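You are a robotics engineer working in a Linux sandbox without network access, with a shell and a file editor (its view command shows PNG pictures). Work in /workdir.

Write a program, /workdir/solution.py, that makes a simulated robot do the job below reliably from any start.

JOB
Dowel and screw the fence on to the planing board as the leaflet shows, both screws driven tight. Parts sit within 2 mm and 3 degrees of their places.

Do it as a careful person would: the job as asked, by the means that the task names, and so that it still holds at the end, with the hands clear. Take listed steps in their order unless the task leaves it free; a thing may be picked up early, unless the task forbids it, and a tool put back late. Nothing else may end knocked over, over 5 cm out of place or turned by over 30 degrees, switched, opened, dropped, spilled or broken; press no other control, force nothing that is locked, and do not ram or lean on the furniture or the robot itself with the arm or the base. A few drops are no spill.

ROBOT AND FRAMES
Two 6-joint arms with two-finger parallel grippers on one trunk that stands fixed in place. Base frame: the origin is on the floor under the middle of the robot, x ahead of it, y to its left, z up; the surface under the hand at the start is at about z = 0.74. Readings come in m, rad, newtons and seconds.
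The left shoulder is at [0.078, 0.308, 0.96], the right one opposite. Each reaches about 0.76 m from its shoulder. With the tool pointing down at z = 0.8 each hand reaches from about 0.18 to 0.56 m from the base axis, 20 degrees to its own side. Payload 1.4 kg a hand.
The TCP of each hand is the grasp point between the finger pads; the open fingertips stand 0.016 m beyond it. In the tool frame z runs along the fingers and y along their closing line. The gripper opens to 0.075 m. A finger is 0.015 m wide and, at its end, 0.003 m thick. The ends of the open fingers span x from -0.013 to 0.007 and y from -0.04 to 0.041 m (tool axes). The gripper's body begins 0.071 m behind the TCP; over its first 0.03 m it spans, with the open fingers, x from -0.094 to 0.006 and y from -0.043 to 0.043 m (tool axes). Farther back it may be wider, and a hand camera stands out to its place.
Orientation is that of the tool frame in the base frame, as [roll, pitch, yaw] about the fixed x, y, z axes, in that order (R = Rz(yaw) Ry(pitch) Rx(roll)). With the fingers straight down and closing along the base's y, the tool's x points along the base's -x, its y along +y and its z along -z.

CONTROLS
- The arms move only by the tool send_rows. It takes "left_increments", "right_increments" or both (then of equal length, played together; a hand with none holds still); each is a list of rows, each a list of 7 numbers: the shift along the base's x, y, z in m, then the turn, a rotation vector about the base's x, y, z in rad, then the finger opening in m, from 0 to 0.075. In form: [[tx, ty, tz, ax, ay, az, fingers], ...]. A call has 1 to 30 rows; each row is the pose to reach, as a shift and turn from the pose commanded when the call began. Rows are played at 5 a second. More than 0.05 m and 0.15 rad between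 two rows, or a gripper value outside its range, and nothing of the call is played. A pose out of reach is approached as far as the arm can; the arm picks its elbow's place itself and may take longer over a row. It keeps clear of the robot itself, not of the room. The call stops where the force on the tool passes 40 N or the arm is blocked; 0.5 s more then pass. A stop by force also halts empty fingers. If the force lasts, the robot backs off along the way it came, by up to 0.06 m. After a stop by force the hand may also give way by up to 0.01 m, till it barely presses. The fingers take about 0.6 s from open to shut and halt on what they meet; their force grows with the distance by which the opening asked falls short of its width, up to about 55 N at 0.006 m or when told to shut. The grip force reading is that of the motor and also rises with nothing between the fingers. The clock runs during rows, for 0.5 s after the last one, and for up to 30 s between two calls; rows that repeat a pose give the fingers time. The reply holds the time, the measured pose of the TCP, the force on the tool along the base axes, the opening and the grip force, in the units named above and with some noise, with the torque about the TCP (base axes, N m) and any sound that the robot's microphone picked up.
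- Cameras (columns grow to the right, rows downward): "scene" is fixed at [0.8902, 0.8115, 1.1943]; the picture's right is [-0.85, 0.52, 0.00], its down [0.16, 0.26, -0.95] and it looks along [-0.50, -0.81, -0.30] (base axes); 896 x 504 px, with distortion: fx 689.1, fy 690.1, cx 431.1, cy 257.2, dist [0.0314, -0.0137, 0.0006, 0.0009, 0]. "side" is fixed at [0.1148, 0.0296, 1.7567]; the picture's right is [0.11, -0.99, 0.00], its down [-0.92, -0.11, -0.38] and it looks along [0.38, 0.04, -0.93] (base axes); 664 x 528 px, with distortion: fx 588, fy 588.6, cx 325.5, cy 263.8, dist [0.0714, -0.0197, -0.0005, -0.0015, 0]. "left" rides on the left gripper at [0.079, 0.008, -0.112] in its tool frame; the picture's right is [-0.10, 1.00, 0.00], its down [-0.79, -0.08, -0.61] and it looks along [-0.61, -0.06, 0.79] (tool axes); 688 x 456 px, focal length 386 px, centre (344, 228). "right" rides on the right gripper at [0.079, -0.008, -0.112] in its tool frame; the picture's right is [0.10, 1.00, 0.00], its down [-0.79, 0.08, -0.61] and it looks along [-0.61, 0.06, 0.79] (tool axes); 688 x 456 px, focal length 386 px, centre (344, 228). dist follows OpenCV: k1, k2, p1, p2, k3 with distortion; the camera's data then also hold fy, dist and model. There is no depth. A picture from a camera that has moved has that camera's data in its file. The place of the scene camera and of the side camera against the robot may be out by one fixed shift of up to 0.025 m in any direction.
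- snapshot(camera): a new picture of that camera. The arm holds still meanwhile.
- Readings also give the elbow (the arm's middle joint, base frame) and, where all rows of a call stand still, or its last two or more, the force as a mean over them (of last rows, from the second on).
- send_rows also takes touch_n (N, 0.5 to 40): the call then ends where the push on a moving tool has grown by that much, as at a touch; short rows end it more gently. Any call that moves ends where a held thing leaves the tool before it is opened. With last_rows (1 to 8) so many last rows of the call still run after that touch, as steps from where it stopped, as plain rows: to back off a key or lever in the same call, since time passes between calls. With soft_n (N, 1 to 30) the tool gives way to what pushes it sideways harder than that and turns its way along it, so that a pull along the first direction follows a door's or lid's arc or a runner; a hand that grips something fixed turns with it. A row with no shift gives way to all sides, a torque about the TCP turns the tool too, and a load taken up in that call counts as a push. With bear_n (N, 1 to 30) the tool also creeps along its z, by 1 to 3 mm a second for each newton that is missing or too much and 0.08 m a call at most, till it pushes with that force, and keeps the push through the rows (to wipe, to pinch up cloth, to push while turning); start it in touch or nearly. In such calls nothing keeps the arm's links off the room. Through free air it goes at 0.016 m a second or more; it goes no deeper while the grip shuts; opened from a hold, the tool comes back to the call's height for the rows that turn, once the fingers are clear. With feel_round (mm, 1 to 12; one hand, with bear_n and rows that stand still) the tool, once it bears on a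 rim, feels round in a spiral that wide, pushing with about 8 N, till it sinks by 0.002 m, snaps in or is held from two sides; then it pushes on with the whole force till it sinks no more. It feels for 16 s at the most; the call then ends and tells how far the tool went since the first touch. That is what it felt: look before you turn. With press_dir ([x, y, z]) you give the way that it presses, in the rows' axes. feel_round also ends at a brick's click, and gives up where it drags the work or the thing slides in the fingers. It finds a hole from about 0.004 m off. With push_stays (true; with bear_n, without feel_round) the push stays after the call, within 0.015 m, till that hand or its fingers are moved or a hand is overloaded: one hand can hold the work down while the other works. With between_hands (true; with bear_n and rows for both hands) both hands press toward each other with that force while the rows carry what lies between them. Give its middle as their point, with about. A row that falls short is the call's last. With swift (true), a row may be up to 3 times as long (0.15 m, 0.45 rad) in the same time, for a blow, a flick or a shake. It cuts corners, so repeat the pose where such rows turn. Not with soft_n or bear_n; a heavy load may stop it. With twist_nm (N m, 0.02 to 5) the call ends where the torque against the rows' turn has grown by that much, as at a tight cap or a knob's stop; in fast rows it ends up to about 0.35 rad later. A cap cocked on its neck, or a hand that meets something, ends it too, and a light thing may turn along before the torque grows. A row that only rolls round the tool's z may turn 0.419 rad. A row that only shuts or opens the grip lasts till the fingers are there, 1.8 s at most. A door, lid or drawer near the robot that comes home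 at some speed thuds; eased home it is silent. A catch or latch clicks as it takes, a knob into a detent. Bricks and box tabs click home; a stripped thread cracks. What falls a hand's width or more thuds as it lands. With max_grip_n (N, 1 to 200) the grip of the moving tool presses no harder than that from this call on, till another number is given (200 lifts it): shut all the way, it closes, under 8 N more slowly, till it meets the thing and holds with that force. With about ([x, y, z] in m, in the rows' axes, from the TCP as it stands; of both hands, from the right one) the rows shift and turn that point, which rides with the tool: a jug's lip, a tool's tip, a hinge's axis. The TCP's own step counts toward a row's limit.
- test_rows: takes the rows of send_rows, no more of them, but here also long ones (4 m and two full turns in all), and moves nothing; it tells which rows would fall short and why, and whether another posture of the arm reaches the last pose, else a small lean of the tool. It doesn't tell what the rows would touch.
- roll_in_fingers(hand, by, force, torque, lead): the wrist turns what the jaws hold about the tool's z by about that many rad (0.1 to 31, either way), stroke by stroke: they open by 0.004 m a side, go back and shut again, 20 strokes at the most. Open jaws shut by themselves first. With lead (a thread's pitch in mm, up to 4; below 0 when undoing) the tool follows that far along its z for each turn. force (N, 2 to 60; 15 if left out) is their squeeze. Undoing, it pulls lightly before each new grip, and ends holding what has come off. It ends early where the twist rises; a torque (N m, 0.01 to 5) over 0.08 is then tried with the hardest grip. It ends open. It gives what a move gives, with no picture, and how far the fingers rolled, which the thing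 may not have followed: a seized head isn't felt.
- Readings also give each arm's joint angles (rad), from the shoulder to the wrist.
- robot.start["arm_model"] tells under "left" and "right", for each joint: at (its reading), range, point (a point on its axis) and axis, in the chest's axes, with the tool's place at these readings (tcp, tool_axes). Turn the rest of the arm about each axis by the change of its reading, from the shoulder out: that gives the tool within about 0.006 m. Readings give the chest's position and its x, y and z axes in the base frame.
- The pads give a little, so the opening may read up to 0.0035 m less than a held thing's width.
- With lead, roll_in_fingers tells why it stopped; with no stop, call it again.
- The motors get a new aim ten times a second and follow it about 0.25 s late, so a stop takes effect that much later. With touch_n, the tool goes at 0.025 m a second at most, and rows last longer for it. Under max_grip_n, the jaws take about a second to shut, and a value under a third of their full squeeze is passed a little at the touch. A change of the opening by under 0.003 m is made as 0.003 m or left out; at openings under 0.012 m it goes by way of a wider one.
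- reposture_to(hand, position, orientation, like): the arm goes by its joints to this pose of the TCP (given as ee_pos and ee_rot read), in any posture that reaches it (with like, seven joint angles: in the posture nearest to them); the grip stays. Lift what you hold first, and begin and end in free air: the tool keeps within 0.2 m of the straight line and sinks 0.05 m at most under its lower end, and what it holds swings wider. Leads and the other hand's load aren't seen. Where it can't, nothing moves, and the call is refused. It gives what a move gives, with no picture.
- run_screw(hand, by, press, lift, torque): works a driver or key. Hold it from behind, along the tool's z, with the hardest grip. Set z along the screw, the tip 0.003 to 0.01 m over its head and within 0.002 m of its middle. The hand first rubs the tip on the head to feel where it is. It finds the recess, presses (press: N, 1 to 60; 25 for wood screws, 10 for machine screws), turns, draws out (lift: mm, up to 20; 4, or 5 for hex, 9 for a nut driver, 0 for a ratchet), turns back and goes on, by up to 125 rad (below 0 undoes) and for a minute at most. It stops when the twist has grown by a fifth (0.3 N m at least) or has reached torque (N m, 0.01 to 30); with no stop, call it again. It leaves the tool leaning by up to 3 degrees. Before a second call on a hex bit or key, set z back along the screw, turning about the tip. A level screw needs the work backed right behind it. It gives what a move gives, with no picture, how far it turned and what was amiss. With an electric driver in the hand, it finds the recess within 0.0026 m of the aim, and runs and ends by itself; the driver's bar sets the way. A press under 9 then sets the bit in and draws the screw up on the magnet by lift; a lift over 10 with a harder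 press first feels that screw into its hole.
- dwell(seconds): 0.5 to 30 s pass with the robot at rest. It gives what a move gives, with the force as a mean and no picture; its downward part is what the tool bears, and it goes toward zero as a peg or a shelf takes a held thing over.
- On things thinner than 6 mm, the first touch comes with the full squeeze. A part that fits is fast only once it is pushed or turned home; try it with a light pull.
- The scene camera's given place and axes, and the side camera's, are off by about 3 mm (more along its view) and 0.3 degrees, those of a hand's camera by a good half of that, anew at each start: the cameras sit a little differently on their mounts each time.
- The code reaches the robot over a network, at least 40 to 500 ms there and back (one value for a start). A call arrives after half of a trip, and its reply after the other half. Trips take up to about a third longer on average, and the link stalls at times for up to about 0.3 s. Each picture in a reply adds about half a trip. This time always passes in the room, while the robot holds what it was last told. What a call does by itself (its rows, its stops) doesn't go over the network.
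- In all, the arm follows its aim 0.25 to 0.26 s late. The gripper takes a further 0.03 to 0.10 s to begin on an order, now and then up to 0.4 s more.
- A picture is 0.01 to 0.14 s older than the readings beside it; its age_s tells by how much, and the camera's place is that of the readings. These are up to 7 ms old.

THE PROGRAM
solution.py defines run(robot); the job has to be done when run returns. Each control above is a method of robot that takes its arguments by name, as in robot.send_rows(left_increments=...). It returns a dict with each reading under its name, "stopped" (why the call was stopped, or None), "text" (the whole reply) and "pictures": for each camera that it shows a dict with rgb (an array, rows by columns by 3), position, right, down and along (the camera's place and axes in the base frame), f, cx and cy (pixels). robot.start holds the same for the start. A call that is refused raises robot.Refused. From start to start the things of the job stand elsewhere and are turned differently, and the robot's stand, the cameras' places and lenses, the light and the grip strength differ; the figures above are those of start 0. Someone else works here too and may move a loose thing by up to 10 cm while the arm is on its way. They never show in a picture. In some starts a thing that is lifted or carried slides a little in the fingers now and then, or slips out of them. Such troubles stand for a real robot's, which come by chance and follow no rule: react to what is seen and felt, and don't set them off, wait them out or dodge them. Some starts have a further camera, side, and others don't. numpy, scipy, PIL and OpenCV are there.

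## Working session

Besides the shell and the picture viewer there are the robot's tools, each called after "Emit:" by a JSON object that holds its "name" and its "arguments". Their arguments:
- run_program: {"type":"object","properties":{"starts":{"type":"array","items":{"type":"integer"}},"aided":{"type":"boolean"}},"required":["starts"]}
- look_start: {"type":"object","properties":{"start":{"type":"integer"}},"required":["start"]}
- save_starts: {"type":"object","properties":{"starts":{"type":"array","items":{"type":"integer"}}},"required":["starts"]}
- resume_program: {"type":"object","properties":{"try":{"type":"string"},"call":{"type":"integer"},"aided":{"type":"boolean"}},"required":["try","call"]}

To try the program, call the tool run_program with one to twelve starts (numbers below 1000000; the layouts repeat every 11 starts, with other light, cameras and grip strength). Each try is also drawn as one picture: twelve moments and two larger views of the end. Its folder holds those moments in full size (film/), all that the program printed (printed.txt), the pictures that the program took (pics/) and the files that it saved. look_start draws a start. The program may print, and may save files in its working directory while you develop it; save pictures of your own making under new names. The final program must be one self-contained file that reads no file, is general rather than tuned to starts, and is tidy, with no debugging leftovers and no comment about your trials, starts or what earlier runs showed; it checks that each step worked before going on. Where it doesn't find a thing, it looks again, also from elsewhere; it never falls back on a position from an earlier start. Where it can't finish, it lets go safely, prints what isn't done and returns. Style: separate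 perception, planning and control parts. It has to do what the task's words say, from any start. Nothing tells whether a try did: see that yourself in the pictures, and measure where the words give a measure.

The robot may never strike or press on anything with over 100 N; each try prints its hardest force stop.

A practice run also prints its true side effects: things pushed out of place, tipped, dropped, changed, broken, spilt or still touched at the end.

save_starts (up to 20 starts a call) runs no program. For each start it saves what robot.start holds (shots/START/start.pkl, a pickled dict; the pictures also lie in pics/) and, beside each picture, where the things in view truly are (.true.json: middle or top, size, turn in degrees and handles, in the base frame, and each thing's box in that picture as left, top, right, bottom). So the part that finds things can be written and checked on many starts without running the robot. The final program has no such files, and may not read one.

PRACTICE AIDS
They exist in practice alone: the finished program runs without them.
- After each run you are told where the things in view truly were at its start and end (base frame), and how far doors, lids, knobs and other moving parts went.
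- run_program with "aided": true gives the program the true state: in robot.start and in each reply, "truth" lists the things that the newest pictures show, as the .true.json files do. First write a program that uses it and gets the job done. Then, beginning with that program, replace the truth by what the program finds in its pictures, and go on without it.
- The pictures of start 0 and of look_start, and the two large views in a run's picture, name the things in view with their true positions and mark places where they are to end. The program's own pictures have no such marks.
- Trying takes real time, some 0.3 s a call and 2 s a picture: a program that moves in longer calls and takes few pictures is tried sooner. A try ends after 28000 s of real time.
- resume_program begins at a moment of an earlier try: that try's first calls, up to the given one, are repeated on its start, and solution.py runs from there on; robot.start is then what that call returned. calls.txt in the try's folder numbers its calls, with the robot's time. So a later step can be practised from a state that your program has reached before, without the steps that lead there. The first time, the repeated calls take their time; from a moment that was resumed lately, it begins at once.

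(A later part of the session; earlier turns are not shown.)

Emit:
{"name": "run_program", "arguments": {"starts": [11,12,24,14,15,16,17,18,19,20,21], "aided": true}}

```text
start 11: the program ran to its end; ended at 607 s after 382 calls; force stops 0; side effects: none; picture: runs/050_start11/film.png
truly, at the start (base frame, m): rebated birch bed middle [0.449, -0.182, 0.752], turned 95.0 degrees; walnut fence middle [0.638, 0.02, 0.751], turned -179.0 degrees; wooden dowel middle [0.609, -0.084, 0.744], turned 139.0 degrees; wooden dowel middle [0.605, 0.083, 0.744], turned 42.0 degrees; wood screw middle [0.443, 0.083, 0.763], turned 11.0 degrees; wood screw middle [0.473, 0.088, 0.763], turned 11.0 degrees; walnut peg middle [0.405, 0.321, 0.765], turned 90.0 degrees; walnut peg middle [0.405, 0.289, 0.765], turned 90.0 degrees; walnut peg middle [0.405, 0.257, 0.765], turned 90.0 degrees; peg block middle [0.405, 0.273, 0.751], turned -90.0 degrees; walnut peg middle [0.405, 0.225, 0.765], turned 90.0 degrees; electric cross screwdriver middle [0.567, -0.371, 0.899], turned 0.0 degrees; screw stand middle [0.429, 0.079, 0.756], turned 11.0 degrees; way bar (green end pushed in: it drives in; red: o middle [0.567, -0.376, 0.848], slid to 0.005 (shut -0.005, open 0.005); tenoned rail middle [0.585, 0.297, 0.756], turned -91.0 degrees; electric cross screwdriver shaft middle [0.567, -0.37, 0.795], turned to 0.0 degrees (shut 0.0, open 360.0)
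truly, at the end (base frame, m): rebated birch bed middle [0.449, -0.182, 0.752], turned 95.0 degrees; walnut fence middle [0.638, 0.02, 0.751], turned -179.0 degrees; wooden dowel middle [0.609, -0.084, 0.744], turned 139.0 degrees; wooden dowel middle [0.534, -0.259, 0.763], turned 164.0 degrees; wood screw middle [0.443, 0.083, 0.763], turned 11.0 degrees; wood screw middle [0.473, 0.088, 0.763], turned 11.0 degrees; walnut peg middle [0.405, 0.321, 0.765], turned 90.0 degrees; walnut peg middle [0.405, 0.289, 0.765], turned 90.0 degrees; electric cross screwdriver middle [0.567, -0.371, 0.899], turned 0.0 degrees; walnut peg middle [0.405, 0.257, 0.765], turned 90.0 degrees; peg block middle [0.405, 0.273, 0.751], turned -90.0 degrees; walnut peg middle [0.405, 0.225, 0.765], turned 90.0 degrees; way bar (green end pushed in: it drives in; red: o middle [0.567, -0.376, 0.848], slid to 0.005 (shut -0.005, open 0.005); electric cross screwdriver shaft middle [0.567, -0.37, 0.795], turned to 0.0 degrees (shut 0.0, open 360.0); cross screwdriver middle [0.651, -0.37, 0.841], turned 0.0 degrees; tool block middle [0.61, -0.37, 0.775], turned 0.0 degrees
truly, parts that move: way bar (green end pushed in: it drives in; red: o slides from -5 (shut) to 5 (open) mm: 5 at the start, 5 to 5 on the way, 5 at the end; electric cross screwdriver shaft turns from 0 (shut) to 360 (open) degrees: 0 at the start, 0 to 0 on the way, 0 at the end
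Trouble: the dowel is no longer where it was.
Trouble: the dowel is no longer where it was.
Trouble: the dowel is no longer where it was.
Trouble: the dowel is no longer where it was.
Trouble: the dowel is no longer where it was.
Trouble: the dowel is no longer where it was.
Trouble: the dowel is no longer where it was.
Trouble: the dowel is no longer where it was.
Trouble: the dowel doesn't go home.
Not done: dowel 1, the fence, screw 1, screw 2.

start 12: the program ran to its end; ended at 835 s after 651 calls; force stops 5, the hardest at 45 N; side effects: none; picture: runs/050_start12/film.png
truly, at the start (base frame, m): rebated birch bed middle [0.47, -0.165, 0.752], turned 90.0 degrees; walnut fence middle [0.652, 0.048, 0.751], turned 56.0 degrees; wooden dowel middle [0.593, -0.059, 0.744], turned -145.0 degrees; wooden dowel middle [0.509, -0.008, 0.744], turned 62.0 degrees; wood screw middle [0.503, 0.072, 0.763], turned -13.0 degrees; wood screw middle [0.532, 0.066, 0.763], turned -13.0 degrees; walnut peg middle [0.405, 0.321, 0.765], turned 90.0 degrees; walnut peg middle [0.405, 0.289, 0.765], turned 90.0 degrees; walnut peg middle [0.405, 0.257, 0.765], turned 90.0 degrees; peg block middle [0.405, 0.273, 0.751], turned -90.0 degrees; walnut peg middle [0.405, 0.225, 0.765], turned 90.0 degrees; electric cross screwdriver middle [0.567, -0.371, 0.899], turned 0.0 degrees; way bar (green end pushed in: it drives in; red: o middle [0.567, -0.375, 0.848], slid to 0.005 (shut -0.005, open 0.005); electric cross screwdriver shaft middle [0.567, -0.37, 0.795], turned to 0.0 degrees (shut 0.0, open 360.0); screw stand middle [0.488, 0.075, 0.756], turned -13.0 degrees; tenoned rail middle [0.585, 0.297, 0.756], turned -91.0 degrees
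truly, at the end (base frame, m): rebated birch bed middle [0.47, -0.163, 0.752], turned 90.0 degrees; walnut fence middle [0.494, -0.248, 0.775], turned 0.0 degrees; wooden dowel middle [0.547, -0.248, 0.763], turned 91.0 degrees; wooden dowel middle [0.441, -0.248, 0.763], turned 136.0 degrees; wood screw middle [0.474, -0.248, 0.768], turned -78.0 degrees; wood screw middle [0.514, -0.248, 0.768], turned -3.0 degrees; walnut peg middle [0.405, 0.321, 0.765], turned 90.0 degrees; walnut peg middle [0.405, 0.289, 0.765], turned 90.0 degrees; walnut peg middle [0.405, 0.257, 0.765], turned 90.0 degrees; electric cross screwdriver middle [0.567, -0.369, 0.899], turned 1.0 degrees; peg block middle [0.405, 0.273, 0.751], turned -90.0 degrees; walnut peg middle [0.405, 0.225, 0.765], turned 90.0 degrees; way bar (green end pushed in: it drives in; red: o middle [0.567, -0.374, 0.849], slid to 0.005 (shut -0.005, open 0.005); electric cross screwdriver shaft middle [0.567, -0.37, 0.795], turned to -5309.3 degrees (shut 0.0, open 360.0); cross screwdriver middle [0.651, -0.37, 0.841], turned 0.0 degrees; tenoned rail middle [0.585, 0.297, 0.756], turned -91.0 degrees
truly, parts that move: way bar (green end pushed in: it drives in; red: o slides from -5 (shut) to 5 (open) mm: 5 at the start, 5 to 5 on the way, 5 at the end; electric cross screwdriver shaft turns from 0 (shut) to 360 (open) degrees: 0 at the start, -5309.3 to 0 on the way, -5309.3 at the end
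The fence is dowelled and screwed on.

start 24: the program ran to its end; ended at 483 s after 362 calls; force stops 0; side effects: none; picture: runs/050_start24/film.png
truly, at the start (base frame, m): rebated birch bed middle [0.498, -0.112, 0.752], turned 92.0 degrees; walnut fence middle [0.658, -0.045, 0.751], turned -97.0 degrees; wooden dowel middle [0.386, 0.113, 0.744], turned -49.0 degrees; wooden dowel middle [0.625, 0.141, 0.744], turned 142.0 degrees; wood screw middle [0.504, 0.104, 0.763], turned 8.0 degrees; wood screw middle [0.533, 0.108, 0.763], turned 8.0 degrees; walnut peg middle [0.455, 0.371, 0.765], turned 90.0 degrees; walnut peg middle [0.455, 0.339, 0.765], turned 90.0 degrees; walnut peg middle [0.455, 0.307, 0.765], turned 90.0 degrees; peg block middle [0.455, 0.323, 0.751], turned -90.0 degrees; walnut peg middle [0.455, 0.275, 0.765], turned 90.0 degrees; electric cross screwdriver middle [0.617, -0.321, 0.899], turned 0.0 degrees; way bar (green end pushed in: it drives in; red: o middle [0.617, -0.326, 0.848], slid to 0.005 (shut -0.005, open 0.005); electric cross screwdriver shaft middle [0.617, -0.32, 0.795], turned to 0.0 degrees (shut 0.0, open 360.0); tenoned rail middle [0.635, 0.347, 0.756], turned -91.0 degrees
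truly, at the end (base frame, m): rebated birch bed middle [0.498, -0.11, 0.752], turned 92.0 degrees; walnut fence middle [0.658, -0.045, 0.751], turned -97.0 degrees; wooden dowel middle [0.473, -0.196, 0.764], turned -90.0 degrees; wooden dowel middle [0.579, -0.192, 0.763], turned 143.0 degrees; wood screw middle [0.504, 0.104, 0.763], turned 8.0 degrees; wood screw middle [0.533, 0.108, 0.763], turned 8.0 degrees; walnut peg middle [0.455, 0.371, 0.765], turned 90.0 degrees; walnut peg middle [0.455, 0.339, 0.765], turned 90.0 degrees; walnut peg middle [0.455, 0.307, 0.765], turned 90.0 degrees; peg block middle [0.455, 0.323, 0.751], turned -90.0 degrees; walnut peg middle [0.455, 0.275, 0.765], turned 90.0 degrees; electric cross screwdriver middle [0.617, -0.321, 0.899], turned 0.0 degrees; way bar (green end pushed in: it drives in; red: o middle [0.617, -0.326, 0.848], slid to 0.005 (shut -0.005, open 0.005); electric cross screwdriver shaft middle [0.617, -0.32, 0.795], turned to 0.0 degrees (shut 0.0, open 360.0); slotted stile middle [0.575, 0.21, 0.756], turned 1.0 degrees; screw stand middle [0.489, 0.102, 0.756], turned 8.0 degrees
truly, parts that move: way bar (green end pushed in: it drives in; red: o slides from -5 (shut) to 5 (open) mm: 5 at the start, 5 to 5 on the way, 5 at the end; electric cross screwdriver shaft turns from 0 (shut) to 360 (open) degrees: 0 at the start, 0 to 0 on the way, 0 at the end
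Trouble: the fence can't be taken.
Trouble: the fence can't be taken.
Trouble: the fence can't be taken.
Trouble: the fence can't be taken.
Trouble: the fence can't be taken.
Not done: the fence, screw 1, screw 2.

start 14: the program ran to its end; ended at 293 s after 195 calls; force stops 0; side effects: none; picture: runs/050_start14/film.png
truly, at the start (base frame, m): rebated birch bed middle [0.495, -0.13, 0.752], turned 88.0 degrees; walnut fence middle [0.678, 0.076, 0.751], turned -175.0 degrees; wooden dowel middle [0.681, -0.075, 0.744], turned 74.0 degrees; wooden dowel middle [0.544, 0.108, 0.744], turned -156.0 degrees; wood screw middle [0.465, 0.071, 0.763], turned 10.0 degrees; wood screw middle [0.494, 0.076, 0.763], turned 10.0 degrees; walnut peg middle [0.455, 0.321, 0.765], turned 90.0 degrees; electric cross screwdriver middle [0.617, -0.371, 0.899], turned 0.0 degrees; walnut peg middle [0.455, 0.289, 0.765], turned 90.0 degrees; way bar (green end pushed in: it drives in; red: o middle [0.617, -0.376, 0.848], slid to 0.005 (shut -0.005, open 0.005); walnut peg middle [0.455, 0.257, 0.765], turned 90.0 degrees; peg block middle [0.455, 0.273, 0.751], turned -90.0 degrees; electric cross screwdriver shaft middle [0.617, -0.37, 0.795], turned to 0.0 degrees (shut 0.0, open 360.0); screw stand middle [0.45, 0.068, 0.756], turned 10.0 degrees; walnut peg middle [0.455, 0.225, 0.765], turned 90.0 degrees; tool block middle [0.66, -0.37, 0.775], turned 0.0 degrees
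truly, at the end (base frame, m): rebated birch bed middle [0.494, -0.129, 0.752], turned 88.0 degrees; walnut fence middle [0.678, 0.076, 0.751], turned -175.0 degrees; wooden dowel middle [0.681, -0.075, 0.744], turned 74.0 degrees; wooden dowel middle [0.463, -0.213, 0.763], turned 156.0 degrees; wood screw middle [0.465, 0.071, 0.763], turned 10.0 degrees; wood screw middle [0.494, 0.076, 0.763], turned 10.0 degrees; walnut peg middle [0.455, 0.321, 0.765], turned 90.0 degrees; walnut peg middle [0.455, 0.289, 0.765], turned 90.0 degrees; walnut peg middle [0.455, 0.257, 0.765], turned 90.0 degrees; peg block middle [0.455, 0.273, 0.751], turned -90.0 degrees; walnut peg middle [0.455, 0.225, 0.765], turned 90.0 degrees; electric cross screwdriver middle [0.617, -0.371, 0.899], turned 0.0 degrees; way bar (green end pushed in: it drives in; red: o middle [0.617, -0.376, 0.848], slid to 0.005 (shut -0.005, open 0.005); electric cross screwdriver shaft middle [0.617, -0.37, 0.795], turned to 0.0 degrees (shut 0.0, open 360.0); tenoned rail middle [0.635, 0.297, 0.756], turned -91.0 degrees; screw stand middle [0.45, 0.068, 0.756], turned 10.0 degrees
truly, parts that move: way bar (green end pushed in: it drives in; red: o slides from -5 (shut) to 5 (open) mm: 5 at the start, 5 to 5 on the way, 5 at the end; electric cross screwdriver shaft turns from 0 (shut) to 360 (open) degrees: 0 at the start, 0 to 0 on the way, 0 at the end
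Trouble: no dowel is to be had.
Trouble: no dowel is to be had.
Trouble: no dowel is to be had.
Trouble: no dowel is to be had.
Trouble: no dowel is to be had.
Not done: dowel 2, the fence, screw 1, screw 2.

start 15: the program ran to its end; ended at 1124 s after 873 calls; force stops 36, the hardest at 51 N; side effects: none; picture: runs/050_start15/film.png
truly, at the start (base frame, m): rebated birch bed middle [0.466, -0.182, 0.752], turned 94.0 degrees; walnut fence middle [0.623, 0.063, 0.751], turned -22.0 degrees; wooden dowel middle [0.333, -0.022, 0.744], turned -166.0 degrees; wooden dowel middle [0.66, -0.018, 0.744], turned 33.0 degrees; wood screw middle [0.446, 0.055, 0.763], turned -27.0 degrees; wood screw middle [0.473, 0.042, 0.763], turned -27.0 degrees; walnut peg middle [0.405, 0.321, 0.765], turned 90.0 degrees; walnut peg middle [0.405, 0.289, 0.765], turned 90.0 degrees; walnut peg middle [0.405, 0.257, 0.765], turned 90.0 degrees; peg block middle [0.405, 0.273, 0.751], turned -90.0 degrees; walnut peg middle [0.405, 0.225, 0.765], turned 90.0 degrees; electric cross screwdriver middle [0.567, -0.371, 0.899], turned 0.0 degrees; way bar (green end pushed in: it drives in; red: o middle [0.567, -0.376, 0.848], slid to 0.005 (shut -0.005, open 0.005); electric cross screwdriver shaft middle [0.567, -0.37, 0.795], turned to 0.0 degrees (shut 0.0, open 360.0); tenoned rail middle [0.585, 0.297, 0.756], turned -91.0 degrees; cross screwdriver middle [0.651, -0.37, 0.841], turned 0.0 degrees
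truly, at the end (base frame, m): rebated birch bed middle [0.465, -0.181, 0.752], turned 94.0 degrees; walnut fence middle [0.496, -0.264, 0.775], turned 4.0 degrees; wooden dowel middle [0.443, -0.268, 0.763], turned 127.0 degrees; wooden dowel middle [0.549, -0.261, 0.763], turned 81.0 degrees; wood screw middle [0.446, 0.055, 0.763], turned -27.0 degrees; wood screw middle [0.473, 0.042, 0.763], turned -27.0 degrees; walnut peg middle [0.405, 0.321, 0.765], turned 90.0 degrees; walnut peg middle [0.405, 0.289, 0.765], turned 90.0 degrees; electric cross screwdriver middle [0.567, -0.371, 0.899], turned 0.0 degrees; walnut peg middle [0.405, 0.257, 0.765], turned 90.0 degrees; peg block middle [0.405, 0.273, 0.751], turned -90.0 degrees; walnut peg middle [0.405, 0.225, 0.765], turned 90.0 degrees; way bar (green end pushed in: it drives in; red: o middle [0.567, -0.376, 0.848], slid to 0.005 (shut -0.005, open 0.005); electric cross screwdriver shaft middle [0.567, -0.37, 0.795], turned to 0.0 degrees (shut 0.0, open 360.0); cross screwdriver middle [0.651, -0.37, 0.841], turned 0.0 degrees; tool block middle [0.61, -0.37, 0.775], turned 0.0 degrees
truly, parts that move: way bar (green end pushed in: it drives in; red: o slides from -5 (shut) to 5 (open) mm: 5 at the start, 5 to 5 on the way, 5 at the end; electric cross screwdriver shaft turns from 0 (shut) to 360 (open) degrees: 0 at the start, 0 to 0 on the way, 0 at the end
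Trouble: the dowel doesn't go home.
Trouble: the fence is no longer where it was.
Trouble: the fence is no longer where it was.
Trouble: the fence is no longer where it was.
Trouble: the fence doesn't go home.
Trouble: the fence doesn't go home.
Not done: the fence, screw 1, screw 2.

start 16: the program ran to its end; ended at 1253 s after 936 calls; force stops 8, the hardest at 45 N; side effects: none; picture: runs/050_start16/film.png
truly, at the start (base frame, m): rebated birch bed middle [0.433, -0.188, 0.752], turned 91.0 degrees; walnut fence middle [0.661, 0.059, 0.751], turned -10.0 degrees; wooden dowel middle [0.575, -0.013, 0.744], turned 151.0 degrees; wooden dowel middle [0.646, 0.117, 0.744], turned 131.0 degrees; wood screw middle [0.483, 0.035, 0.763], turned 3.0 degrees; wood screw middle [0.513, 0.036, 0.763], turned 3.0 degrees; walnut peg middle [0.405, 0.321, 0.765], turned 90.0 degrees; walnut peg middle [0.405, 0.289, 0.765], turned 90.0 degrees; walnut peg middle [0.405, 0.257, 0.765], turned 90.0 degrees; peg block middle [0.405, 0.273, 0.751], turned -90.0 degrees; walnut peg middle [0.405, 0.225, 0.765], turned 90.0 degrees; electric cross screwdriver middle [0.567, -0.371, 0.899], turned 0.0 degrees; screw stand middle [0.468, 0.033, 0.756], turned 3.0 degrees; tenoned rail middle [0.585, 0.297, 0.756], turned -91.0 degrees; way bar (green end pushed in: it drives in; red: o middle [0.567, -0.376, 0.848], slid to 0.005 (shut -0.005, open 0.005); slotted stile middle [0.63, 0.505, 0.756], turned -90.0 degrees
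truly, at the end (base frame, m): rebated birch bed middle [0.433, -0.187, 0.752], turned 91.0 degrees; walnut fence middle [0.46, -0.272, 0.775], turned 1.0 degrees; wooden dowel middle [0.407, -0.273, 0.764], turned 171.0 degrees; wooden dowel middle [0.513, -0.271, 0.763], turned 165.0 degrees; wood screw middle [0.44, -0.272, 0.768], turned -100.0 degrees; wood screw middle [0.48, -0.272, 0.768], turned -130.0 degrees; walnut peg middle [0.405, 0.321, 0.765], turned 90.0 degrees; walnut peg middle [0.405, 0.289, 0.765], turned 90.0 degrees; electric cross screwdriver middle [0.566, -0.368, 0.899], turned 0.0 degrees; walnut peg middle [0.405, 0.257, 0.765], turned 90.0 degrees; peg block middle [0.405, 0.273, 0.751], turned -90.0 degrees; walnut peg middle [0.405, 0.225, 0.765], turned 90.0 degrees; way bar (green end pushed in: it drives in; red: o middle [0.567, -0.374, 0.849], slid to 0.005 (shut -0.005, open 0.005); electric cross screwdriver shaft middle [0.567, -0.37, 0.795], turned to -5836.3 degrees (shut 0.0, open 360.0); cross screwdriver middle [0.651, -0.37, 0.841], turned 0.0 degrees; tool block middle [0.61, -0.37, 0.775], turned 0.0 degrees
truly, parts that move: way bar (green end pushed in: it drives in; red: o slides from -5 (shut) to 5 (open) mm: 5 at the start, 5 to 5 on the way, 5 at the end; electric cross screwdriver shaft turns from 0 (shut) to 360 (open) degrees: 0 at the start, -5836.3 to 0.4 on the way, -5836.3 at the end
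Trouble: the right hand can't get there.
Trouble: the dowel doesn't go home.
The fence is dowelled and screwed on.

start 17: the program ran to its end; ended at 493 s after 297 calls; force stops 0; side effects: planing tools tipped; planing tools was pushed out of place; planing tools power was pushed out of place; picture: runs/050_start17/film.png
truly, at the start (base frame, m): rebated birch bed middle [0.45, 0.013, 0.752], turned 84.0 degrees; walnut fence middle [0.648, 0.022, 0.751], turned -89.0 degrees; wooden dowel middle [0.591, 0.223, 0.744], turned 53.0 degrees; wooden dowel middle [0.599, 0.06, 0.744], turned -106.0 degrees; wood screw middle [0.457, 0.198, 0.763], turned 5.0 degrees; wood screw middle [0.487, 0.2, 0.763], turned 5.0 degrees; screw stand middle [0.442, 0.196, 0.756], turned 5.0 degrees; walnut peg middle [0.405, 0.375, 0.765], turned 90.0 degrees; walnut peg middle [0.405, 0.407, 0.765], turned 90.0 degrees; slotted stile middle [0.525, 0.31, 0.756], turned 1.0 degrees; peg block middle [0.405, 0.423, 0.751], turned -90.0 degrees; walnut peg middle [0.405, 0.439, 0.765], turned 90.0 degrees; walnut peg middle [0.405, 0.471, 0.765], turned 90.0 degrees; electric cross screwdriver middle [0.567, -0.221, 0.899], turned 0.0 degrees; way bar (green end pushed in: it drives in; red: o middle [0.567, -0.226, 0.848], slid to 0.005 (shut -0.005, open 0.005); tenoned rail middle [0.585, 0.378, 0.756], turned -89.0 degrees
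truly, at the end (base frame, m): rebated birch bed middle [0.448, 0.012, 0.752], turned 85.0 degrees; walnut fence middle [0.647, 0.022, 0.751], turned -89.0 degrees; wooden dowel middle [0.412, -0.07, 0.767], turned -72.0 degrees; wooden dowel middle [0.599, 0.06, 0.744], turned -106.0 degrees; wood screw middle [0.457, 0.198, 0.763], turned 5.0 degrees; wood screw middle [0.487, 0.2, 0.763], turned 5.0 degrees; screw stand middle [0.442, 0.196, 0.756], turned 5.0 degrees; slotted stile middle [0.525, 0.31, 0.756], turned 1.0 degrees; tenoned rail middle [0.585, 0.378, 0.756], turned -89.0 degrees; tenoned rail middle [0.585, 0.447, 0.756], turned -91.0 degrees; electric cross screwdriver shaft middle [0.575, -0.117, 0.793], turned to -24.3 degrees (shut 0.0, open 360.0); tool block middle [0.618, -0.142, 0.791], turned 3.0 degrees
truly, parts that move: way bar (green end pushed in: it drives in; red: o slides from -5 (shut) to 5 (open) mm: 5 at the start, 5 to 5 on the way, 5 at the end; electric cross screwdriver shaft turns from 0 (shut) to 360 (open) degrees: 0 at the start, -24.3 to 0 on the way, -24.3 at the end
Trouble: the grip missed.
Trouble: the grip missed.
Trouble: the grip missed.
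Trouble: the grip missed.
Trouble: the grip missed.
Not done: dowel 2, the fence, screw 1, screw 2.

start 18: the program ran to its end; ended at 788 s after 527 calls; force stops 0; side effects: none; picture: runs/050_start18/film.png
truly, at the start (base frame, m): rebated birch bed middle [0.49, -0.086, 0.752], turned 94.0 degrees; walnut fence middle [0.657, 0.101, 0.751], turned 6.0 degrees; wooden dowel middle [0.501, 0.151, 0.744], turned 77.0 degrees; wooden dowel middle [0.645, -0.072, 0.744], turned 63.0 degrees; wood screw middle [0.501, 0.085, 0.763], turned 2.0 degrees; wood screw middle [0.531, 0.086, 0.763], turned 2.0 degrees; screw stand middle [0.486, 0.084, 0.756], turned 2.0 degrees; walnut peg middle [0.455, 0.275, 0.765], turned 90.0 degrees; walnut peg middle [0.455, 0.307, 0.765], turned 90.0 degrees; walnut peg middle [0.455, 0.339, 0.765], turned 90.0 degrees; peg block middle [0.455, 0.323, 0.751], turned -90.0 degrees; walnut peg middle [0.455, 0.371, 0.765], turned 90.0 degrees; slotted stile middle [0.575, 0.21, 0.756], turned 1.0 degrees; electric cross screwdriver middle [0.617, -0.321, 0.899], turned 0.0 degrees; way bar (green end pushed in: it drives in; red: o middle [0.617, -0.326, 0.848], slid to 0.005 (shut -0.005, open 0.005); electric cross screwdriver shaft middle [0.617, -0.32, 0.795], turned to 0.0 degrees (shut 0.0, open 360.0)
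truly, at the end (base frame, m): rebated birch bed middle [0.489, -0.085, 0.752], turned 94.0 degrees; walnut fence middle [0.582, 0.031, 0.773], turned 15.0 degrees; wooden dowel middle [0.467, -0.172, 0.763], turned -82.0 degrees; wooden dowel middle [0.573, -0.165, 0.763], turned 146.0 degrees; wood screw middle [0.501, 0.085, 0.763], turned 2.0 degrees; wood screw middle [0.531, 0.086, 0.763], turned 2.0 degrees; walnut peg middle [0.455, 0.339, 0.765], turned 90.0 degrees; walnut peg middle [0.455, 0.307, 0.765], turned 90.0 degrees; peg block middle [0.455, 0.323, 0.751], turned -90.0 degrees; walnut peg middle [0.455, 0.275, 0.765], turned 90.0 degrees; electric cross screwdriver middle [0.617, -0.321, 0.899], turned 0.0 degrees; way bar (green end pushed in: it drives in; red: o middle [0.617, -0.326, 0.848], slid to 0.005 (shut -0.005, open 0.005); electric cross screwdriver shaft middle [0.617, -0.32, 0.795], turned to 0.0 degrees (shut 0.0, open 360.0); slotted stile middle [0.575, 0.21, 0.756], turned 1.0 degrees; tenoned rail middle [0.635, 0.347, 0.756], turned -91.0 degrees; cross screwdriver middle [0.701, -0.32, 0.841], turned 0.0 degrees
truly, parts that move: way bar (green end pushed in: it drives in; red: o slides from -5 (shut) to 5 (open) mm: 5 at the start, 5 to 5 on the way, 5 at the end; electric cross screwdriver shaft turns from 0 (shut) to 360 (open) degrees: 0 at the start, 0 to 0 on the way, 0 at the end
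Trouble: the dowel doesn't go home.
Trouble: the left arm's move was cut short (stopped in row 8 (left hand): the held thing left the tool; the commanded pose is now the measured one).
Trouble: the fence has not been found.
Trouble: the fence has not been found.
Trouble: the fence has not been found.
Trouble: the fence has not been found.
Not done: the fence, screw 1, screw 2.

start 19: the program ran to its end; ended at 489 s after 359 calls; force stops 0; side effects: none; picture: runs/050_start19/film.png
truly, at the start (base frame, m): rebated birch bed middle [0.46, -0.131, 0.752], turned 89.0 degrees; walnut fence middle [0.635, 0.087, 0.751], turned 180.0 degrees; wooden dowel middle [0.496, 0.128, 0.744], turned 168.0 degrees; wooden dowel middle [0.673, 0.026, 0.744], turned -153.0 degrees; wood screw middle [0.473, 0.036, 0.763], turned 2.0 degrees; wood screw middle [0.503, 0.037, 0.763], turned 2.0 degrees; electric cross screwdriver middle [0.567, -0.321, 0.899], turned 0.0 degrees; way bar (green end pushed in: it drives in; red: o middle [0.567, -0.326, 0.848], slid to 0.005 (shut -0.005, open 0.005); walnut peg middle [0.405, 0.275, 0.765], turned 90.0 degrees; walnut peg middle [0.405, 0.307, 0.765], turned 90.0 degrees; screw stand middle [0.458, 0.035, 0.756], turned 2.0 degrees; electric cross screwdriver shaft middle [0.567, -0.32, 0.795], turned to 0.0 degrees (shut 0.0, open 360.0); walnut peg middle [0.405, 0.339, 0.765], turned 90.0 degrees; peg block middle [0.405, 0.323, 0.751], turned -90.0 degrees; slotted stile middle [0.525, 0.21, 0.756], turned 1.0 degrees; walnut peg middle [0.405, 0.371, 0.765], turned 90.0 degrees
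truly, at the end (base frame, m): rebated birch bed middle [0.458, -0.127, 0.752], turned 89.0 degrees; walnut fence middle [0.584, 0.157, 0.751], turned 172.0 degrees; wooden dowel middle [0.428, -0.211, 0.763], turned 140.0 degrees; wooden dowel middle [0.534, -0.213, 0.763], turned 54.0 degrees; wood screw middle [0.473, 0.036, 0.763], turned 2.0 degrees; wood screw middle [0.503, 0.037, 0.763], turned 2.0 degrees; walnut peg middle [0.405, 0.307, 0.765], turned 90.0 degrees; peg block middle [0.405, 0.323, 0.751], turned -90.0 degrees; walnut peg middle [0.405, 0.275, 0.765], turned 90.0 degrees; electric cross screwdriver middle [0.567, -0.321, 0.899], turned 0.0 degrees; way bar (green end pushed in: it drives in; red: o middle [0.567, -0.326, 0.848], slid to 0.005 (shut -0.005, open 0.005); electric cross screwdriver shaft middle [0.567, -0.32, 0.795], turned to 0.0 degrees (shut 0.0, open 360.0); slotted stile middle [0.525, 0.21, 0.756], turned 1.0 degrees; tenoned rail middle [0.585, 0.347, 0.756], turned -91.0 degrees; cross screwdriver middle [0.651, -0.32, 0.841], turned 0.0 degrees; tool block middle [0.61, -0.32, 0.775], turned 0.0 degrees
truly, parts that move: way bar (green end pushed in: it drives in; red: o slides from -5 (shut) to 5 (open) mm: 5 at the start, 5 to 5 on the way, 5 at the end; electric cross screwdriver shaft turns from 0 (shut) to 360 (open) degrees: 0 at the start, 0 to 0 on the way, 0 at the end
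Trouble: the fence is no longer where it was.
Trouble: the fence can't be taken.
Trouble: the fence can't be taken.
Trouble: the fence can't be taken.
Trouble: the fence can't be taken.
Not done: the fence, screw 1, screw 2.

start 20: the program ran to its end; ended at 1948 s after 1387 calls; force stops 0; side effects: none; picture: runs/050_start20/film.png
truly, at the start (base frame, m): rebated birch bed middle [0.443, -0.07, 0.752], turned 85.0 degrees; walnut fence middle [0.773, 0.116, 0.751], turned -38.0 degrees; wooden dowel middle [0.624, -0.034, 0.744], turned 15.0 degrees; wooden dowel middle [0.558, 0.175, 0.744], turned -10.0 degrees; wood screw middle [0.481, 0.126, 0.763], turned 8.0 degrees; wood screw middle [0.511, 0.131, 0.763], turned 8.0 degrees; screw stand middle [0.466, 0.123, 0.756], turned 8.0 degrees; walnut peg middle [0.405, 0.325, 0.765], turned 90.0 degrees; walnut peg middle [0.405, 0.357, 0.765], turned 90.0 degrees; slotted stile middle [0.525, 0.26, 0.756], turned 1.0 degrees; peg block middle [0.405, 0.373, 0.751], turned -90.0 degrees; walnut peg middle [0.405, 0.389, 0.765], turned 90.0 degrees; electric cross screwdriver middle [0.567, -0.271, 0.899], turned 0.0 degrees; walnut peg middle [0.405, 0.421, 0.765], turned 90.0 degrees; way bar (green end pushed in: it drives in; red: o middle [0.567, -0.276, 0.848], slid to 0.005 (shut -0.005, open 0.005); electric cross screwdriver shaft middle [0.567, -0.27, 0.795], turned to 0.0 degrees (shut 0.0, open 360.0)
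truly, at the end (base frame, m): rebated birch bed middle [0.441, -0.065, 0.752], turned 86.0 degrees; walnut fence middle [0.773, 0.116, 0.751], turned -38.0 degrees; wooden dowel middle [0.512, -0.156, 0.763], turned 178.0 degrees; wooden dowel middle [0.407, -0.148, 0.763], turned 166.0 degrees; wood screw middle [0.481, 0.126, 0.763], turned 8.0 degrees; wood screw middle [0.511, 0.131, 0.763], turned 8.0 degrees; walnut peg middle [0.405, 0.325, 0.765], turned 90.0 degrees; electric cross screwdriver middle [0.567, -0.271, 0.899], turned 0.0 degrees; way bar (green end pushed in: it drives in; red: o middle [0.567, -0.276, 0.848], slid to 0.005 (shut -0.005, open 0.005); electric cross screwdriver shaft middle [0.567, -0.27, 0.795], turned to 0.0 degrees (shut 0.0, open 360.0); slotted stile middle [0.525, 0.26, 0.756], turned 1.0 degrees; tenoned rail middle [0.585, 0.397, 0.756], turned -91.0 degrees; tenoned rail middle [0.585, 0.328, 0.756], turned -89.0 degrees; cross screwdriver middle [0.651, -0.27, 0.841], turned 0.0 degrees; screw stand middle [0.466, 0.123, 0.756], turned 8.0 degrees; tool block middle [0.61, -0.27, 0.775], turned 0.0 degrees
truly, parts that move: way bar (green end pushed in: it drives in; red: o slides from -5 (shut) to 5 (open) mm: 5 at the start, 5 to 5 on the way, 5 at the end; electric cross screwdriver shaft turns from 0 (shut) to 360 (open) degrees: 0 at the start, 0 to 0 on the way, 0 at the end
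Trouble: the dowel doesn't go home.
Trouble: the dowel doesn't go home.
Trouble: the dowel doesn't go home.
Trouble: the dowel doesn't go home.
Trouble: the dowel doesn't go home.
Trouble: the bed is no longer where it was.
Trouble: the dowel doesn't go home.
Trouble: the dowel doesn't go home.
Trouble: the dowel doesn't go home.
Trouble: the dowel doesn't go home.
Not done: dowel 1, dowel 2, the fence, screw 1, screw 2.

start 21: the program ran to its end; ended at 358 s after 184 calls; force stops 0; side effects: none; picture: runs/050_start21/film.png
truly, at the start (base frame, m): rebated birch bed middle [0.461, -0.191, 0.752], turned 79.0 degrees; walnut fence middle [0.579, 0.031, 0.751], turned 169.0 degrees; wooden dowel middle [0.607, -0.219, 0.744], turned -20.0 degrees; wooden dowel middle [0.719, -0.066, 0.744], turned 171.0 degrees; wood screw middle [0.441, 0.018, 0.763], turned 1.0 degrees; wood screw middle [0.471, 0.019, 0.763], turned 1.0 degrees; electric cross screwdriver middle [0.567, -0.421, 0.899], turned 0.0 degrees; walnut peg middle [0.405, 0.271, 0.765], turned 90.0 degrees; way bar (green end pushed in: it drives in; red: o middle [0.567, -0.426, 0.848], slid to 0.005 (shut -0.005, open 0.005); walnut peg middle [0.405, 0.239, 0.765], turned 90.0 degrees; electric cross screwdriver shaft middle [0.567, -0.42, 0.795], turned to 0.0 degrees (shut 0.0, open 360.0); walnut peg middle [0.405, 0.207, 0.765], turned 90.0 degrees; peg block middle [0.405, 0.223, 0.751], turned -90.0 degrees; walnut peg middle [0.405, 0.175, 0.765], turned 90.0 degrees; cross screwdriver middle [0.651, -0.42, 0.841], turned 0.0 degrees; tool block middle [0.61, -0.42, 0.775], turned 0.0 degrees
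truly, at the end (base frame, m): rebated birch bed middle [0.462, -0.192, 0.752], turned 79.0 degrees; walnut fence middle [0.579, 0.031, 0.751], turned 169.0 degrees; wooden dowel middle [0.418, -0.27, 0.764], turned 96.0 degrees; wooden dowel middle [0.719, -0.066, 0.744], turned 171.0 degrees; wood screw middle [0.441, 0.018, 0.763], turned 1.0 degrees; wood screw middle [0.471, 0.019, 0.763], turned 1.0 degrees; walnut peg middle [0.405, 0.271, 0.765], turned 90.0 degrees; electric cross screwdriver middle [0.567, -0.421, 0.899], turned 0.0 degrees; walnut peg middle [0.405, 0.239, 0.765], turned 90.0 degrees; way bar (green end pushed in: it drives in; red: o middle [0.567, -0.426, 0.848], slid to 0.005 (shut -0.005, open 0.005); walnut peg middle [0.405, 0.207, 0.765], turned 90.0 degrees; peg block middle [0.405, 0.223, 0.751], turned -90.0 degrees; walnut peg middle [0.405, 0.175, 0.765], turned 90.0 degrees; electric cross screwdriver shaft middle [0.567, -0.42, 0.795], turned to 0.0 degrees (shut 0.0, open 360.0); cross screwdriver middle [0.651, -0.42, 0.841], turned 0.0 degrees; tool block middle [0.61, -0.42, 0.775], turned 0.0 degrees
truly, parts that move: way bar (green end pushed in: it drives in; red: o slides from -5 (shut) to 5 (open) mm: 5 at the start, 5 to 5 on the way, 5 at the end; electric cross screwdriver shaft turns from 0 (shut) to 360 (open) degrees: 0 at the start, 0 to 0 on the way, 0 at the end
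Trouble: no dowel is to be had.
Trouble: no dowel is to be had.
Trouble: no dowel is to be had.
Trouble: no dowel is to be had.
Trouble: no dowel is to be had.
Not done: dowel 2, the fence, screw 1, screw 2.
```

```bash
cd /workdir; for r in $(ls -d runs/* | tail -11); do echo "== $r"; W=200 dev/n $r | grep -e TROUBLE -e clock -e sightings -e driven\  -e Error; done
```

```text
== runs/050_start11
30 sightings 5 misfit 33 marks 1 tips ['left', 'right'] ('bed', 449.0, -181.0, 5.0) ('block', 610.0, -368.0, 0.0) ('fence', 629.0, 5.0, 0.0) ('stand', 421.0, 69.0, 10.0) dowels [610 -82] [594 73] [603
30 clock 58.7
32 TROUBLE the dowel is no longer where it was sight_dowel:1107 < _fetch:1999 < _staged:1974 < fit:1960 < persist:2490
44 TROUBLE the dowel is no longer where it was sight_dowel:1107 < _fetch:1999 < _staged:1974 < fit:1960 < persist:2490
56 TROUBLE the dowel is no longer where it was sight_dowel:1107 < _fetch:1999 < _staged:1974 < fit:1960 < persist:2490
67 TROUBLE the dowel is no longer where it was sight_dowel:1107 < _fetch:1999 < _staged:1974 < fit:1960 < persist:2490
80 TROUBLE the dowel is no longer where it was sight_dowel:1107 < _fetch:1999 < _staged:1974 < fit:1960 < persist:2490
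80 clock 166.6 ['dowel 1']
82 TROUBLE the dowel is no longer where it was sight_dowel:1107 < _fetch:1999 < _staged:1974 < fit:1960 < persist:2490
94 TROUBLE the dowel is no longer where it was sight_dowel:1107 < _fetch:1999 < _staged:1974 < fit:1960 < persist:2490
106 TROUBLE the dowel is no longer where it was sight_dowel:1107 < _fetch:1999 < _staged:1974 < fit:1960 < persist:2490
290 TROUBLE the dowel doesn't go home _press_home:2090 < fit:1962 < persist:2490
381 clock 602.1 ['dowel 1']
381 clock 602.1 ['dowel 1', 'the fence']
381 clock 602.1 ['dowel 1', 'the fence', 'screw 1']
381 clock 602.1 ['dowel 1', 'the fence', 'screw 1', 'screw 2']
== runs/050_start12
30 sightings 8 misfit 58 marks 1 tips ['left', 'right'] ('bed', 462.0, -162.0, 0.0) ('block', 602.0, -367.0, 0.0) ('fence', 642.0, 54.0, 57.0) ('stand', 477.0, 80.0, -12.0) dowels [501 -4] [585 -56]
30 clock 55.1
130 clock 196.0
241 clock 346.1
338 clock 492.0
476 driven 1 1.2 [-0.6 -1.1 -2.2 -2.6 -3 -0.4 1.3]
478 clock 649.9
615 driven 1 0.8 [-0.1 -1.3 -2.2 -2.7 -2 -1.6 -0.1 -0.1]
617 clock 797.8
== runs/050_start14
30 sightings 9 misfit 56 marks 1 tips ['left', 'right'] ('bed', 493.0, -128.0, -2.0) ('block', 658.0, -368.0, 180.0) ('fence', 678.0, 79.0, 5.0) ('stand', 449.0, 71.0, 10.0) dowels [543 110] [679 -71]
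30 clock 52.1
154 clock 210.4
154 TROUBLE no dowel is to be had _fetch:1997 < _staged:1974 < fit:1960 < persist:2490
164 TROUBLE no dowel is to be had _fetch:1997 < _staged:1974 < fit:1960 < persist:2490
174 TROUBLE no dowel is to be had _fetch:1997 < _staged:1974 < fit:1960 < persist:2490
184 TROUBLE no dowel is to be had _fetch:1997 < _staged:1974 < fit:1960 < persist:2490
194 TROUBLE no dowel is to be had _fetch:1997 < _staged:1974 < fit:1960 < persist:2490
194 clock 288.3 ['dowel 2']
194 clock 288.3 ['dowel 2', 'the fence']
194 clock 288.3 ['dowel 2', 'the fence', 'screw 1']
194 clock 288.3 ['dowel 2', 'the fence', 'screw 1', 'screw 2']
== runs/050_start15
30 sightings 8 misfit 74 marks 1 tips ['left', 'right'] ('bed', 456.0, -181.0, 4.0) ('block', 599.0, -369.0, 0.0) ('fence', 613.0, 66.0, -22.0) ('stand', 423.0, 63.0, -27.0) dowels [324 -22] [652 -16]
30 clock 52.5
220 TROUBLE the dowel doesn't go home _press_home:2090 < fit:1962 < persist:2490
347 clock 406.2
508 clock 597.2
511 TROUBLE the fence is no longer where it was _take:2123 < _fetch:2133 < fit:2103 < persist:2490
523 TROUBLE the fence is no longer where it was _take:2123 < _fetch:2133 < fit:2103 < persist:2490
535 TROUBLE the fence is no longer where it was _take:2123 < _fetch:2133 < fit:2103 < persist:2490
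728 TROUBLE the fence doesn't go home _press_home:2206 < fit:2106 < persist:2490
872 TROUBLE the fence doesn't go home _press_home:2206 < fit:2106 < persist:2490
872 clock 1121.8 ['the fence']
872 clock 1121.8 ['the fence', 'screw 1']
872 clock 1121.8 ['the fence', 'screw 1', 'screw 2']
== runs/050_start16
30 sightings 7 misfit 60 marks 1 tips ['left', 'right'] ('bed', 433.0, -190.0, 1.0) ('block', 607.0, -375.0, -1.0) ('fence', 666.0, 54.0, -10.0) ('stand', 469.0, 30.0, 3.0) dowels [577 -18] [650 113]
30 clock 58.3
199 clock 283.3
253 TROUBLE the right hand can't get there fingertips_on:1458 < _press_home:2070 < fit:1962 < persist:2490
381 TROUBLE the dowel doesn't go home _press_home:2090 < fit:1962 < persist:2490
481 clock 670.1
599 clock 854.7
759 driven 1 0.5 [-0.3 -0.3 -1.7 -2.8 -0.9 -0]
761 clock 1050.7
899 driven 1 1.7 [-0.4 -0.6 -1.5 -2.8 -1.7 -1.2 -0.2 0]
901 clock 1211.6
== runs/050_start17
30 sightings 9 misfit 76 marks 1 tips ['left', 'right'] ('bed', 451.0, 10.0, -7.0) ('block', 608.0, -222.0, -0.0) ('fence', 650.0, 17.0, -89.0) ('stand', 446.0, 193.0, 4.0) dowels [592 220] [600 56]
30 clock 58.6
140 clock 213.2
164 TROUBLE the grip missed take:1901 < _fetch:2002 < _staged:1974 < fit:1960 < persist:2490
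197 TROUBLE the grip missed take:1901 < _fetch:2002 < _staged:1974 < fit:1960 < persist:2490
230 TROUBLE the grip missed take:1901 < _fetch:2002 < _staged:1974 < fit:1960 < persist:2490
263 TROUBLE the grip missed take:1901 < _fetch:2002 < _staged:1974 < fit:1960 < persist:2490
296 TROUBLE the grip missed take:1901 < _fetch:2002 < _staged:1974 < fit:1960 < persist:2490
296 clock 488.1 ['dowel 2']
296 clock 488.1 ['dowel 2', 'the fence']
296 clock 488.1 ['dowel 2', 'the fence', 'screw 1']
296 clock 488.1 ['dowel 2', 'the fence', 'screw 1', 'screw 2']
== runs/050_start18
30 sightings 9 misfit 54 marks 1 tips ['left', 'right'] ('bed', 486.0, -87.0, 4.0) ('fence', 652.0, 101.0, 6.0) ('stand', 482.0, 82.0, 2.0) ('block', 655.0, -320.0, 0.0) dowels [497 150] [641 -74]
30 clock 60.0
132 clock 214.5
328 TROUBLE the dowel doesn't go home _press_home:2090 < fit:1962 < persist:2490
473 clock 670.9
486 TROUBLE the left arm's move was cut short (stopped in row 8 (left hand): the held thing left the tool; the commanded pose is now the measured one) play:1609 < follow:1635 < move:1779 < put:1908 < 
496 TROUBLE the fence has not been found need:1072 < fit:2102 < persist:2490
506 TROUBLE the fence has not been found need:1072 < fit:2102 < persist:2490
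516 TROUBLE the fence has not been found need:1072 < fit:2102 < persist:2490
526 TROUBLE the fence has not been found need:1072 < fit:2102 < persist:2490
526 clock 782.4 ['the fence']
526 clock 782.4 ['the fence', 'screw 1']
526 clock 782.4 ['the fence', 'screw 1', 'screw 2']
== runs/050_start19
30 sightings 8 misfit 44 marks 1 tips ['right'] ('bed', 453.0, -131.0, -1.0) ('fence', 632.0, 88.0, -0.0) ('stand', 452.0, 34.0, 3.0) ('block', 604.0, -321.0, -0.0) dowels [493 129] [667 25]
30 clock 52.6
137 clock 187.9
316 clock 399.9
319 TROUBLE the fence is no longer where it was _take:2123 < _fetch:2133 < fit:2103 < persist:2490
328 TROUBLE the fence can't be taken _take:2119 < _fetch:2133 < fit:2103 < persist:2490
338 TROUBLE the fence can't be taken _take:2119 < _fetch:2133 < fit:2103 < persist:2490
348 TROUBLE the fence can't be taken _take:2119 < _fetch:2133 < fit:2103 < persist:2490
358 TROUBLE the fence can't be taken _take:2119 < _fetch:2133 < fit:2103 < persist:2490
358 clock 483.3 ['the fence']
358 clock 483.3 ['the fence', 'screw 1']
358 clock 483.3 ['the fence', 'screw 1', 'screw 2']
== runs/050_start20
30 sightings 10 misfit 82 marks 1 tips ['left', 'right'] ('bed', 445.0, -72.0, -5.0) ('block', 610.0, -275.0, -1.0) ('fence', 778.0, 110.0, -38.0) ('stand', 471.0, 120.0, 8.0) dowels [561 176] [626 -3
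30 clock 62.8
195 TROUBLE the dowel doesn't go home _press_home:2090 < fit:1962 < persist:2490
329 TROUBLE the dowel doesn't go home _press_home:2090 < fit:1962 < persist:2490
462 TROUBLE the dowel doesn't go home _press_home:2090 < fit:1962 < persist:2490
600 TROUBLE the dowel doesn't go home _press_home:2090 < fit:1962 < persist:2490
735 TROUBLE the dowel doesn't go home _press_home:2090 < fit:1962 < persist:2490
735 clock 1028.2 ['dowel 1']
771 TROUBLE the bed is no longer where it was sight_bed:1093 < _aim:2062 < _insert:2034 < fit:1961 < persist:2490
961 TROUBLE the dowel doesn't go home _press_home:2090 < fit:1962 < persist:2490
1093 TROUBLE the dowel doesn't go home _press_home:2090 < fit:1962 < persist:2490
1239 TROUBLE the dowel doesn't go home _press_home:2090 < fit:1962 < persist:2490
1386 TROUBLE the dowel doesn't go home _press_home:2090 < fit:1962 < persist:2490
1386 clock 1943.9 ['dowel 1', 'dowel 2']
1386 clock 1943.9 ['dowel 1', 'dowel 2', 'the fence']
1386 clock 1943.9 ['dowel 1', 'dowel 2', 'the fence', 'screw 1']
1386 clock 1943.9 ['dowel 1', 'dowel 2', 'the fence', 'screw 1', 'screw 2']
== runs/050_start21
30 sightings 8 misfit 76 marks 1 tips ['left', 'right'] ('bed', 456.0, -198.0, -11.0) ('block', 599.0, -429.0, -1.0) ('fence', 577.0, 22.0, -12.0) ('stand', 424.0, 10.0, 1.0) dowels [601 -227] [716 -7
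30 clock 64.7
143 clock 257.2
143 TROUBLE no dowel is to be had _fetch:1997 < _staged:1974 < fit:1960 < persist:2490
153 TROUBLE no dowel is to be had _fetch:1997 < _staged:1974 < fit:1960 < persist:2490
163 TROUBLE no dowel is to be had _fetch:1997 < _staged:1974 < fit:1960 < persist:2490
173 TROUBLE no dowel is to be had _fetch:1997 < _staged:1974 < fit:1960 < persist:2490
183 TROUBLE no dowel is to be had _fetch:1997 < _staged:1974 < fit:1960 < persist:2490
183 clock 352.3 ['dowel 2']
183 clock 352.3 ['dowel 2', 'the fence']
183 clock 352.3 ['dowel 2', 'the fence', 'screw 1']
183 clock 352.3 ['dowel 2', 'the fence', 'screw 1', 'screw 2']
== runs/050_start24
30 sightings 10 misfit 68 marks 1 tips ['left', 'right'] ('bed', 502.0, -107.0, 2.0) ('fence', 663.0, -38.0, 83.0) ('stand', 492.0, 107.0, 8.0) ('block', 664.0, -314.0, 0.0) dowels [629 146] [390 118]
30 clock 50.8
179 clock 224.6
321 clock 397.4
321 TROUBLE the fence can't be taken _take:2119 < _fetch:2133 < fit:2103 < persist:2490
331 TROUBLE the fence can't be taken _take:2119 < _fetch:2133 < fit:2103 < persist:2490
341 TROUBLE the fence can't be taken _take:2119 < _fetch:2133 < fit:2103 < persist:2490
351 TROUBLE the fence can't be taken _take:2119 < _fetch:2133 < fit:2103 < persist:2490
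361 TROUBLE the fence can't be taken _take:2119 < _fetch:2133 < fit:2103 < persist:2490
361 clock 477.6 ['the fence']
361 clock 477.6 ['the fence', 'screw 1']
361 clock 477.6 ['the fence', 'screw 1', 'screw 2']
```

```bash
cd /workdir; for r in $(ls -d runs/050*); do echo "== $r"; grep -e ' home' -e 'peck' -e surface $r/notes.txt | grep -v TROUBLE | head -42 | python3 -c "
import sys,re
out=[]
for l in sys.stdin:
    w=l.split()
    if w[1]=='home' and w[3]=='off': out.append(f'{w[2]}/{w[4]}')
    elif w[1]=='home': out.append(f'F{w[2]}:{w[3]}/{w[4]}')
    elif w[1]=='peck': out.append('p'+w[2])
    elif w[1]=='surface': out.append('| s'+w[2])
print(' '.join(out))"; done
```

```text
== runs/050_start11
| s1.7 p0 13.7/1.0 6.3/1.6 6.4/2.0 6.0/2.0 6.2/1.6 5.9/0.9 3.7/4.5 5.0/1.0 4.8/0.6 2.0/1.2 3.0/3.0 2.7/1.8 2.5/2.3 1.8/2.0 1.7/0.5 2.1/0.9 -4.4/5.6 2.5/2.3 2.0/0.9
== runs/050_start12
| s0.8 p0 13.2/1.0 4.8/1.1 0.5/0.3 1.4/1.1 | s3.6 p0 10.3/2.1 9.9/0.8 5.0/0.1 1.3/0.5 1.2/2.8 | s-0.4 p0 F1:8.1/1.3 F0:4.0/1.0 F1:2.1/1.4 F0:2.7/1.7 F1:1.4/1.6 F0:1.9/1.2
== runs/050_start14
| s4.9 p0 10.3/0.8 2.9/1.2 0.0/2.6 0.1/1.8 -0.1/0.9 -0.3/0.3
== runs/050_start15
| s5.5 p0 11.5/1.8 11.1/0.8 5.7/0.6 5.6/1.6 5.8/0.8 5.7/1.3 5.7/2.1 5.5/2.2 5.7/1.8 5.3/0.3 5.5/0.4 5.7/2.5 5.6/0.6 5.2/1.5 5.1/1.4 4.9/2.3 5.2/0.9 4.5/0.1 1.8/0.6 2.4/0.8 1.4/2.2 1.7/0.5 | s8.5 p0 10.7/1.1 5.1/0.6 4.6/1.3 2.4/1.8 2.1/0.5 3.0/3.5 2.8/2.6 1.9/1.8 | s1.0 p0 F1:10.6/0.9 F0:6.4/2.4 F1:5.6/2.6 F0:5.2/1.0 F1:4.0/0.8 F0:3.5/1.7
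== runs/050_start16
| s1.3 p0 p1 p2 p3 p4 12.5/1.4 11.9/0.9 6.0/2.8 5.4/0.7 4.7/0.4 1.1/1.3 0.6/1.2 | s1.9 p0 10.4/3.4 9.9/1.3 6.0/3.7 6.0/2.0 5.8/2.6 5.6/0.2 4.5/1.9 4.5/3.5 4.3/2.7 4.5/1.1 1.5/3.7 1.3/2.7 1.4/0.7 0.5/2.7 1.2/1.9 1.1/3.1 0.5/1.5 0.8/1.5 0.8/0.9 0.8/2.9 | s0.9 p0 F1:8.5/1.4 F0:3.8/2.2 F1:2.9/1.4 F0:2.7/0.6 F1:2.1/0.2
== runs/050_start17
| s3.8 p0 10.0/0.6 5.1/1.0 4.8/0.8 2.0/2.1 2.3/1.1 2.0/1.2
== runs/050_start18
| s2.2 p0 12.7/0.8 5.7/0.6 4.9/0.4 1.3/1.1 1.9/2.2 | s2.6 p0 13.0/0.7 5.9/2.1 5.9/1.8 5.2/0.4 0.6/5.3 5.7/4.0 4.7/0.6 2.1/1.6 1.9/2.3 2.0/2.2 1.7/0.6 2.3/1.7 2.4/3.4 1.9/2.5 1.5/1.9 2.7/1.7 3.2/1.1 1.2/3.1 2.4/2.1 1.9/0.5 2.7/3.3 1.4/0.2
== runs/050_start19
| s0.2 p0 11.0/0.8 4.4/1.2 1.0/1.1 0.8/0.8 | s6.3 p0 13.3/2.1 11.2/2.8 12.8/1.5 12.0/1.5 11.0/1.3 4.1/1.6 4.8/1.1 0.3/2.3 1.5/2.6 0.9/0.1 1.2/2.6
== runs/050_start20
| s7.1 p0 11.6/0.9 6.6/2.8 6.5/0.6 6.5/0.2 6.7/1.1 6.3/0.9 6.6/0.5 6.5/1.3 6.3/0.5 6.1/0.0 6.1/1.6 6.2/0.4 6.8/1.3 6.2/0.6 6.2/2.0 6.1/0.3 6.0/1.3 6.0/1.2 5.8/0.7 6.0/0.2 5.8/0.4 5.4/0.5 5.4/0.6 5.7/0.3 6.5/1.0 6.0/0.8 5.8/1.2 5.6/1.4 5.8/0.7 5.7/2.0 6.0/0.7 5.9/1.0 5.5/1.6 5.5/0.7 5.7/1.2 5.5/0.9 5.5/2.1 5.6/0.7 5.6/1.1 5.4/0.6
== runs/050_start21
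| s1.3 p0 9.7/0.6 5.6/0.1 5.1/0.9 4.6/0.5 1.8/0.7 2.0/0.3
== runs/050_start24
| s0.3 p0 p1 13.0/0.9 5.6/1.8 5.2/0.9 4.1/3.1 3.8/0.9 0.8/1.6 1.2/0.2 0.9/0.3 | s1.1 p0 10.1/1.6 9.4/0.7 4.0/0.7 1.9/2.2 2.6/3.5 0.9/0.8 1.8/1.7
```

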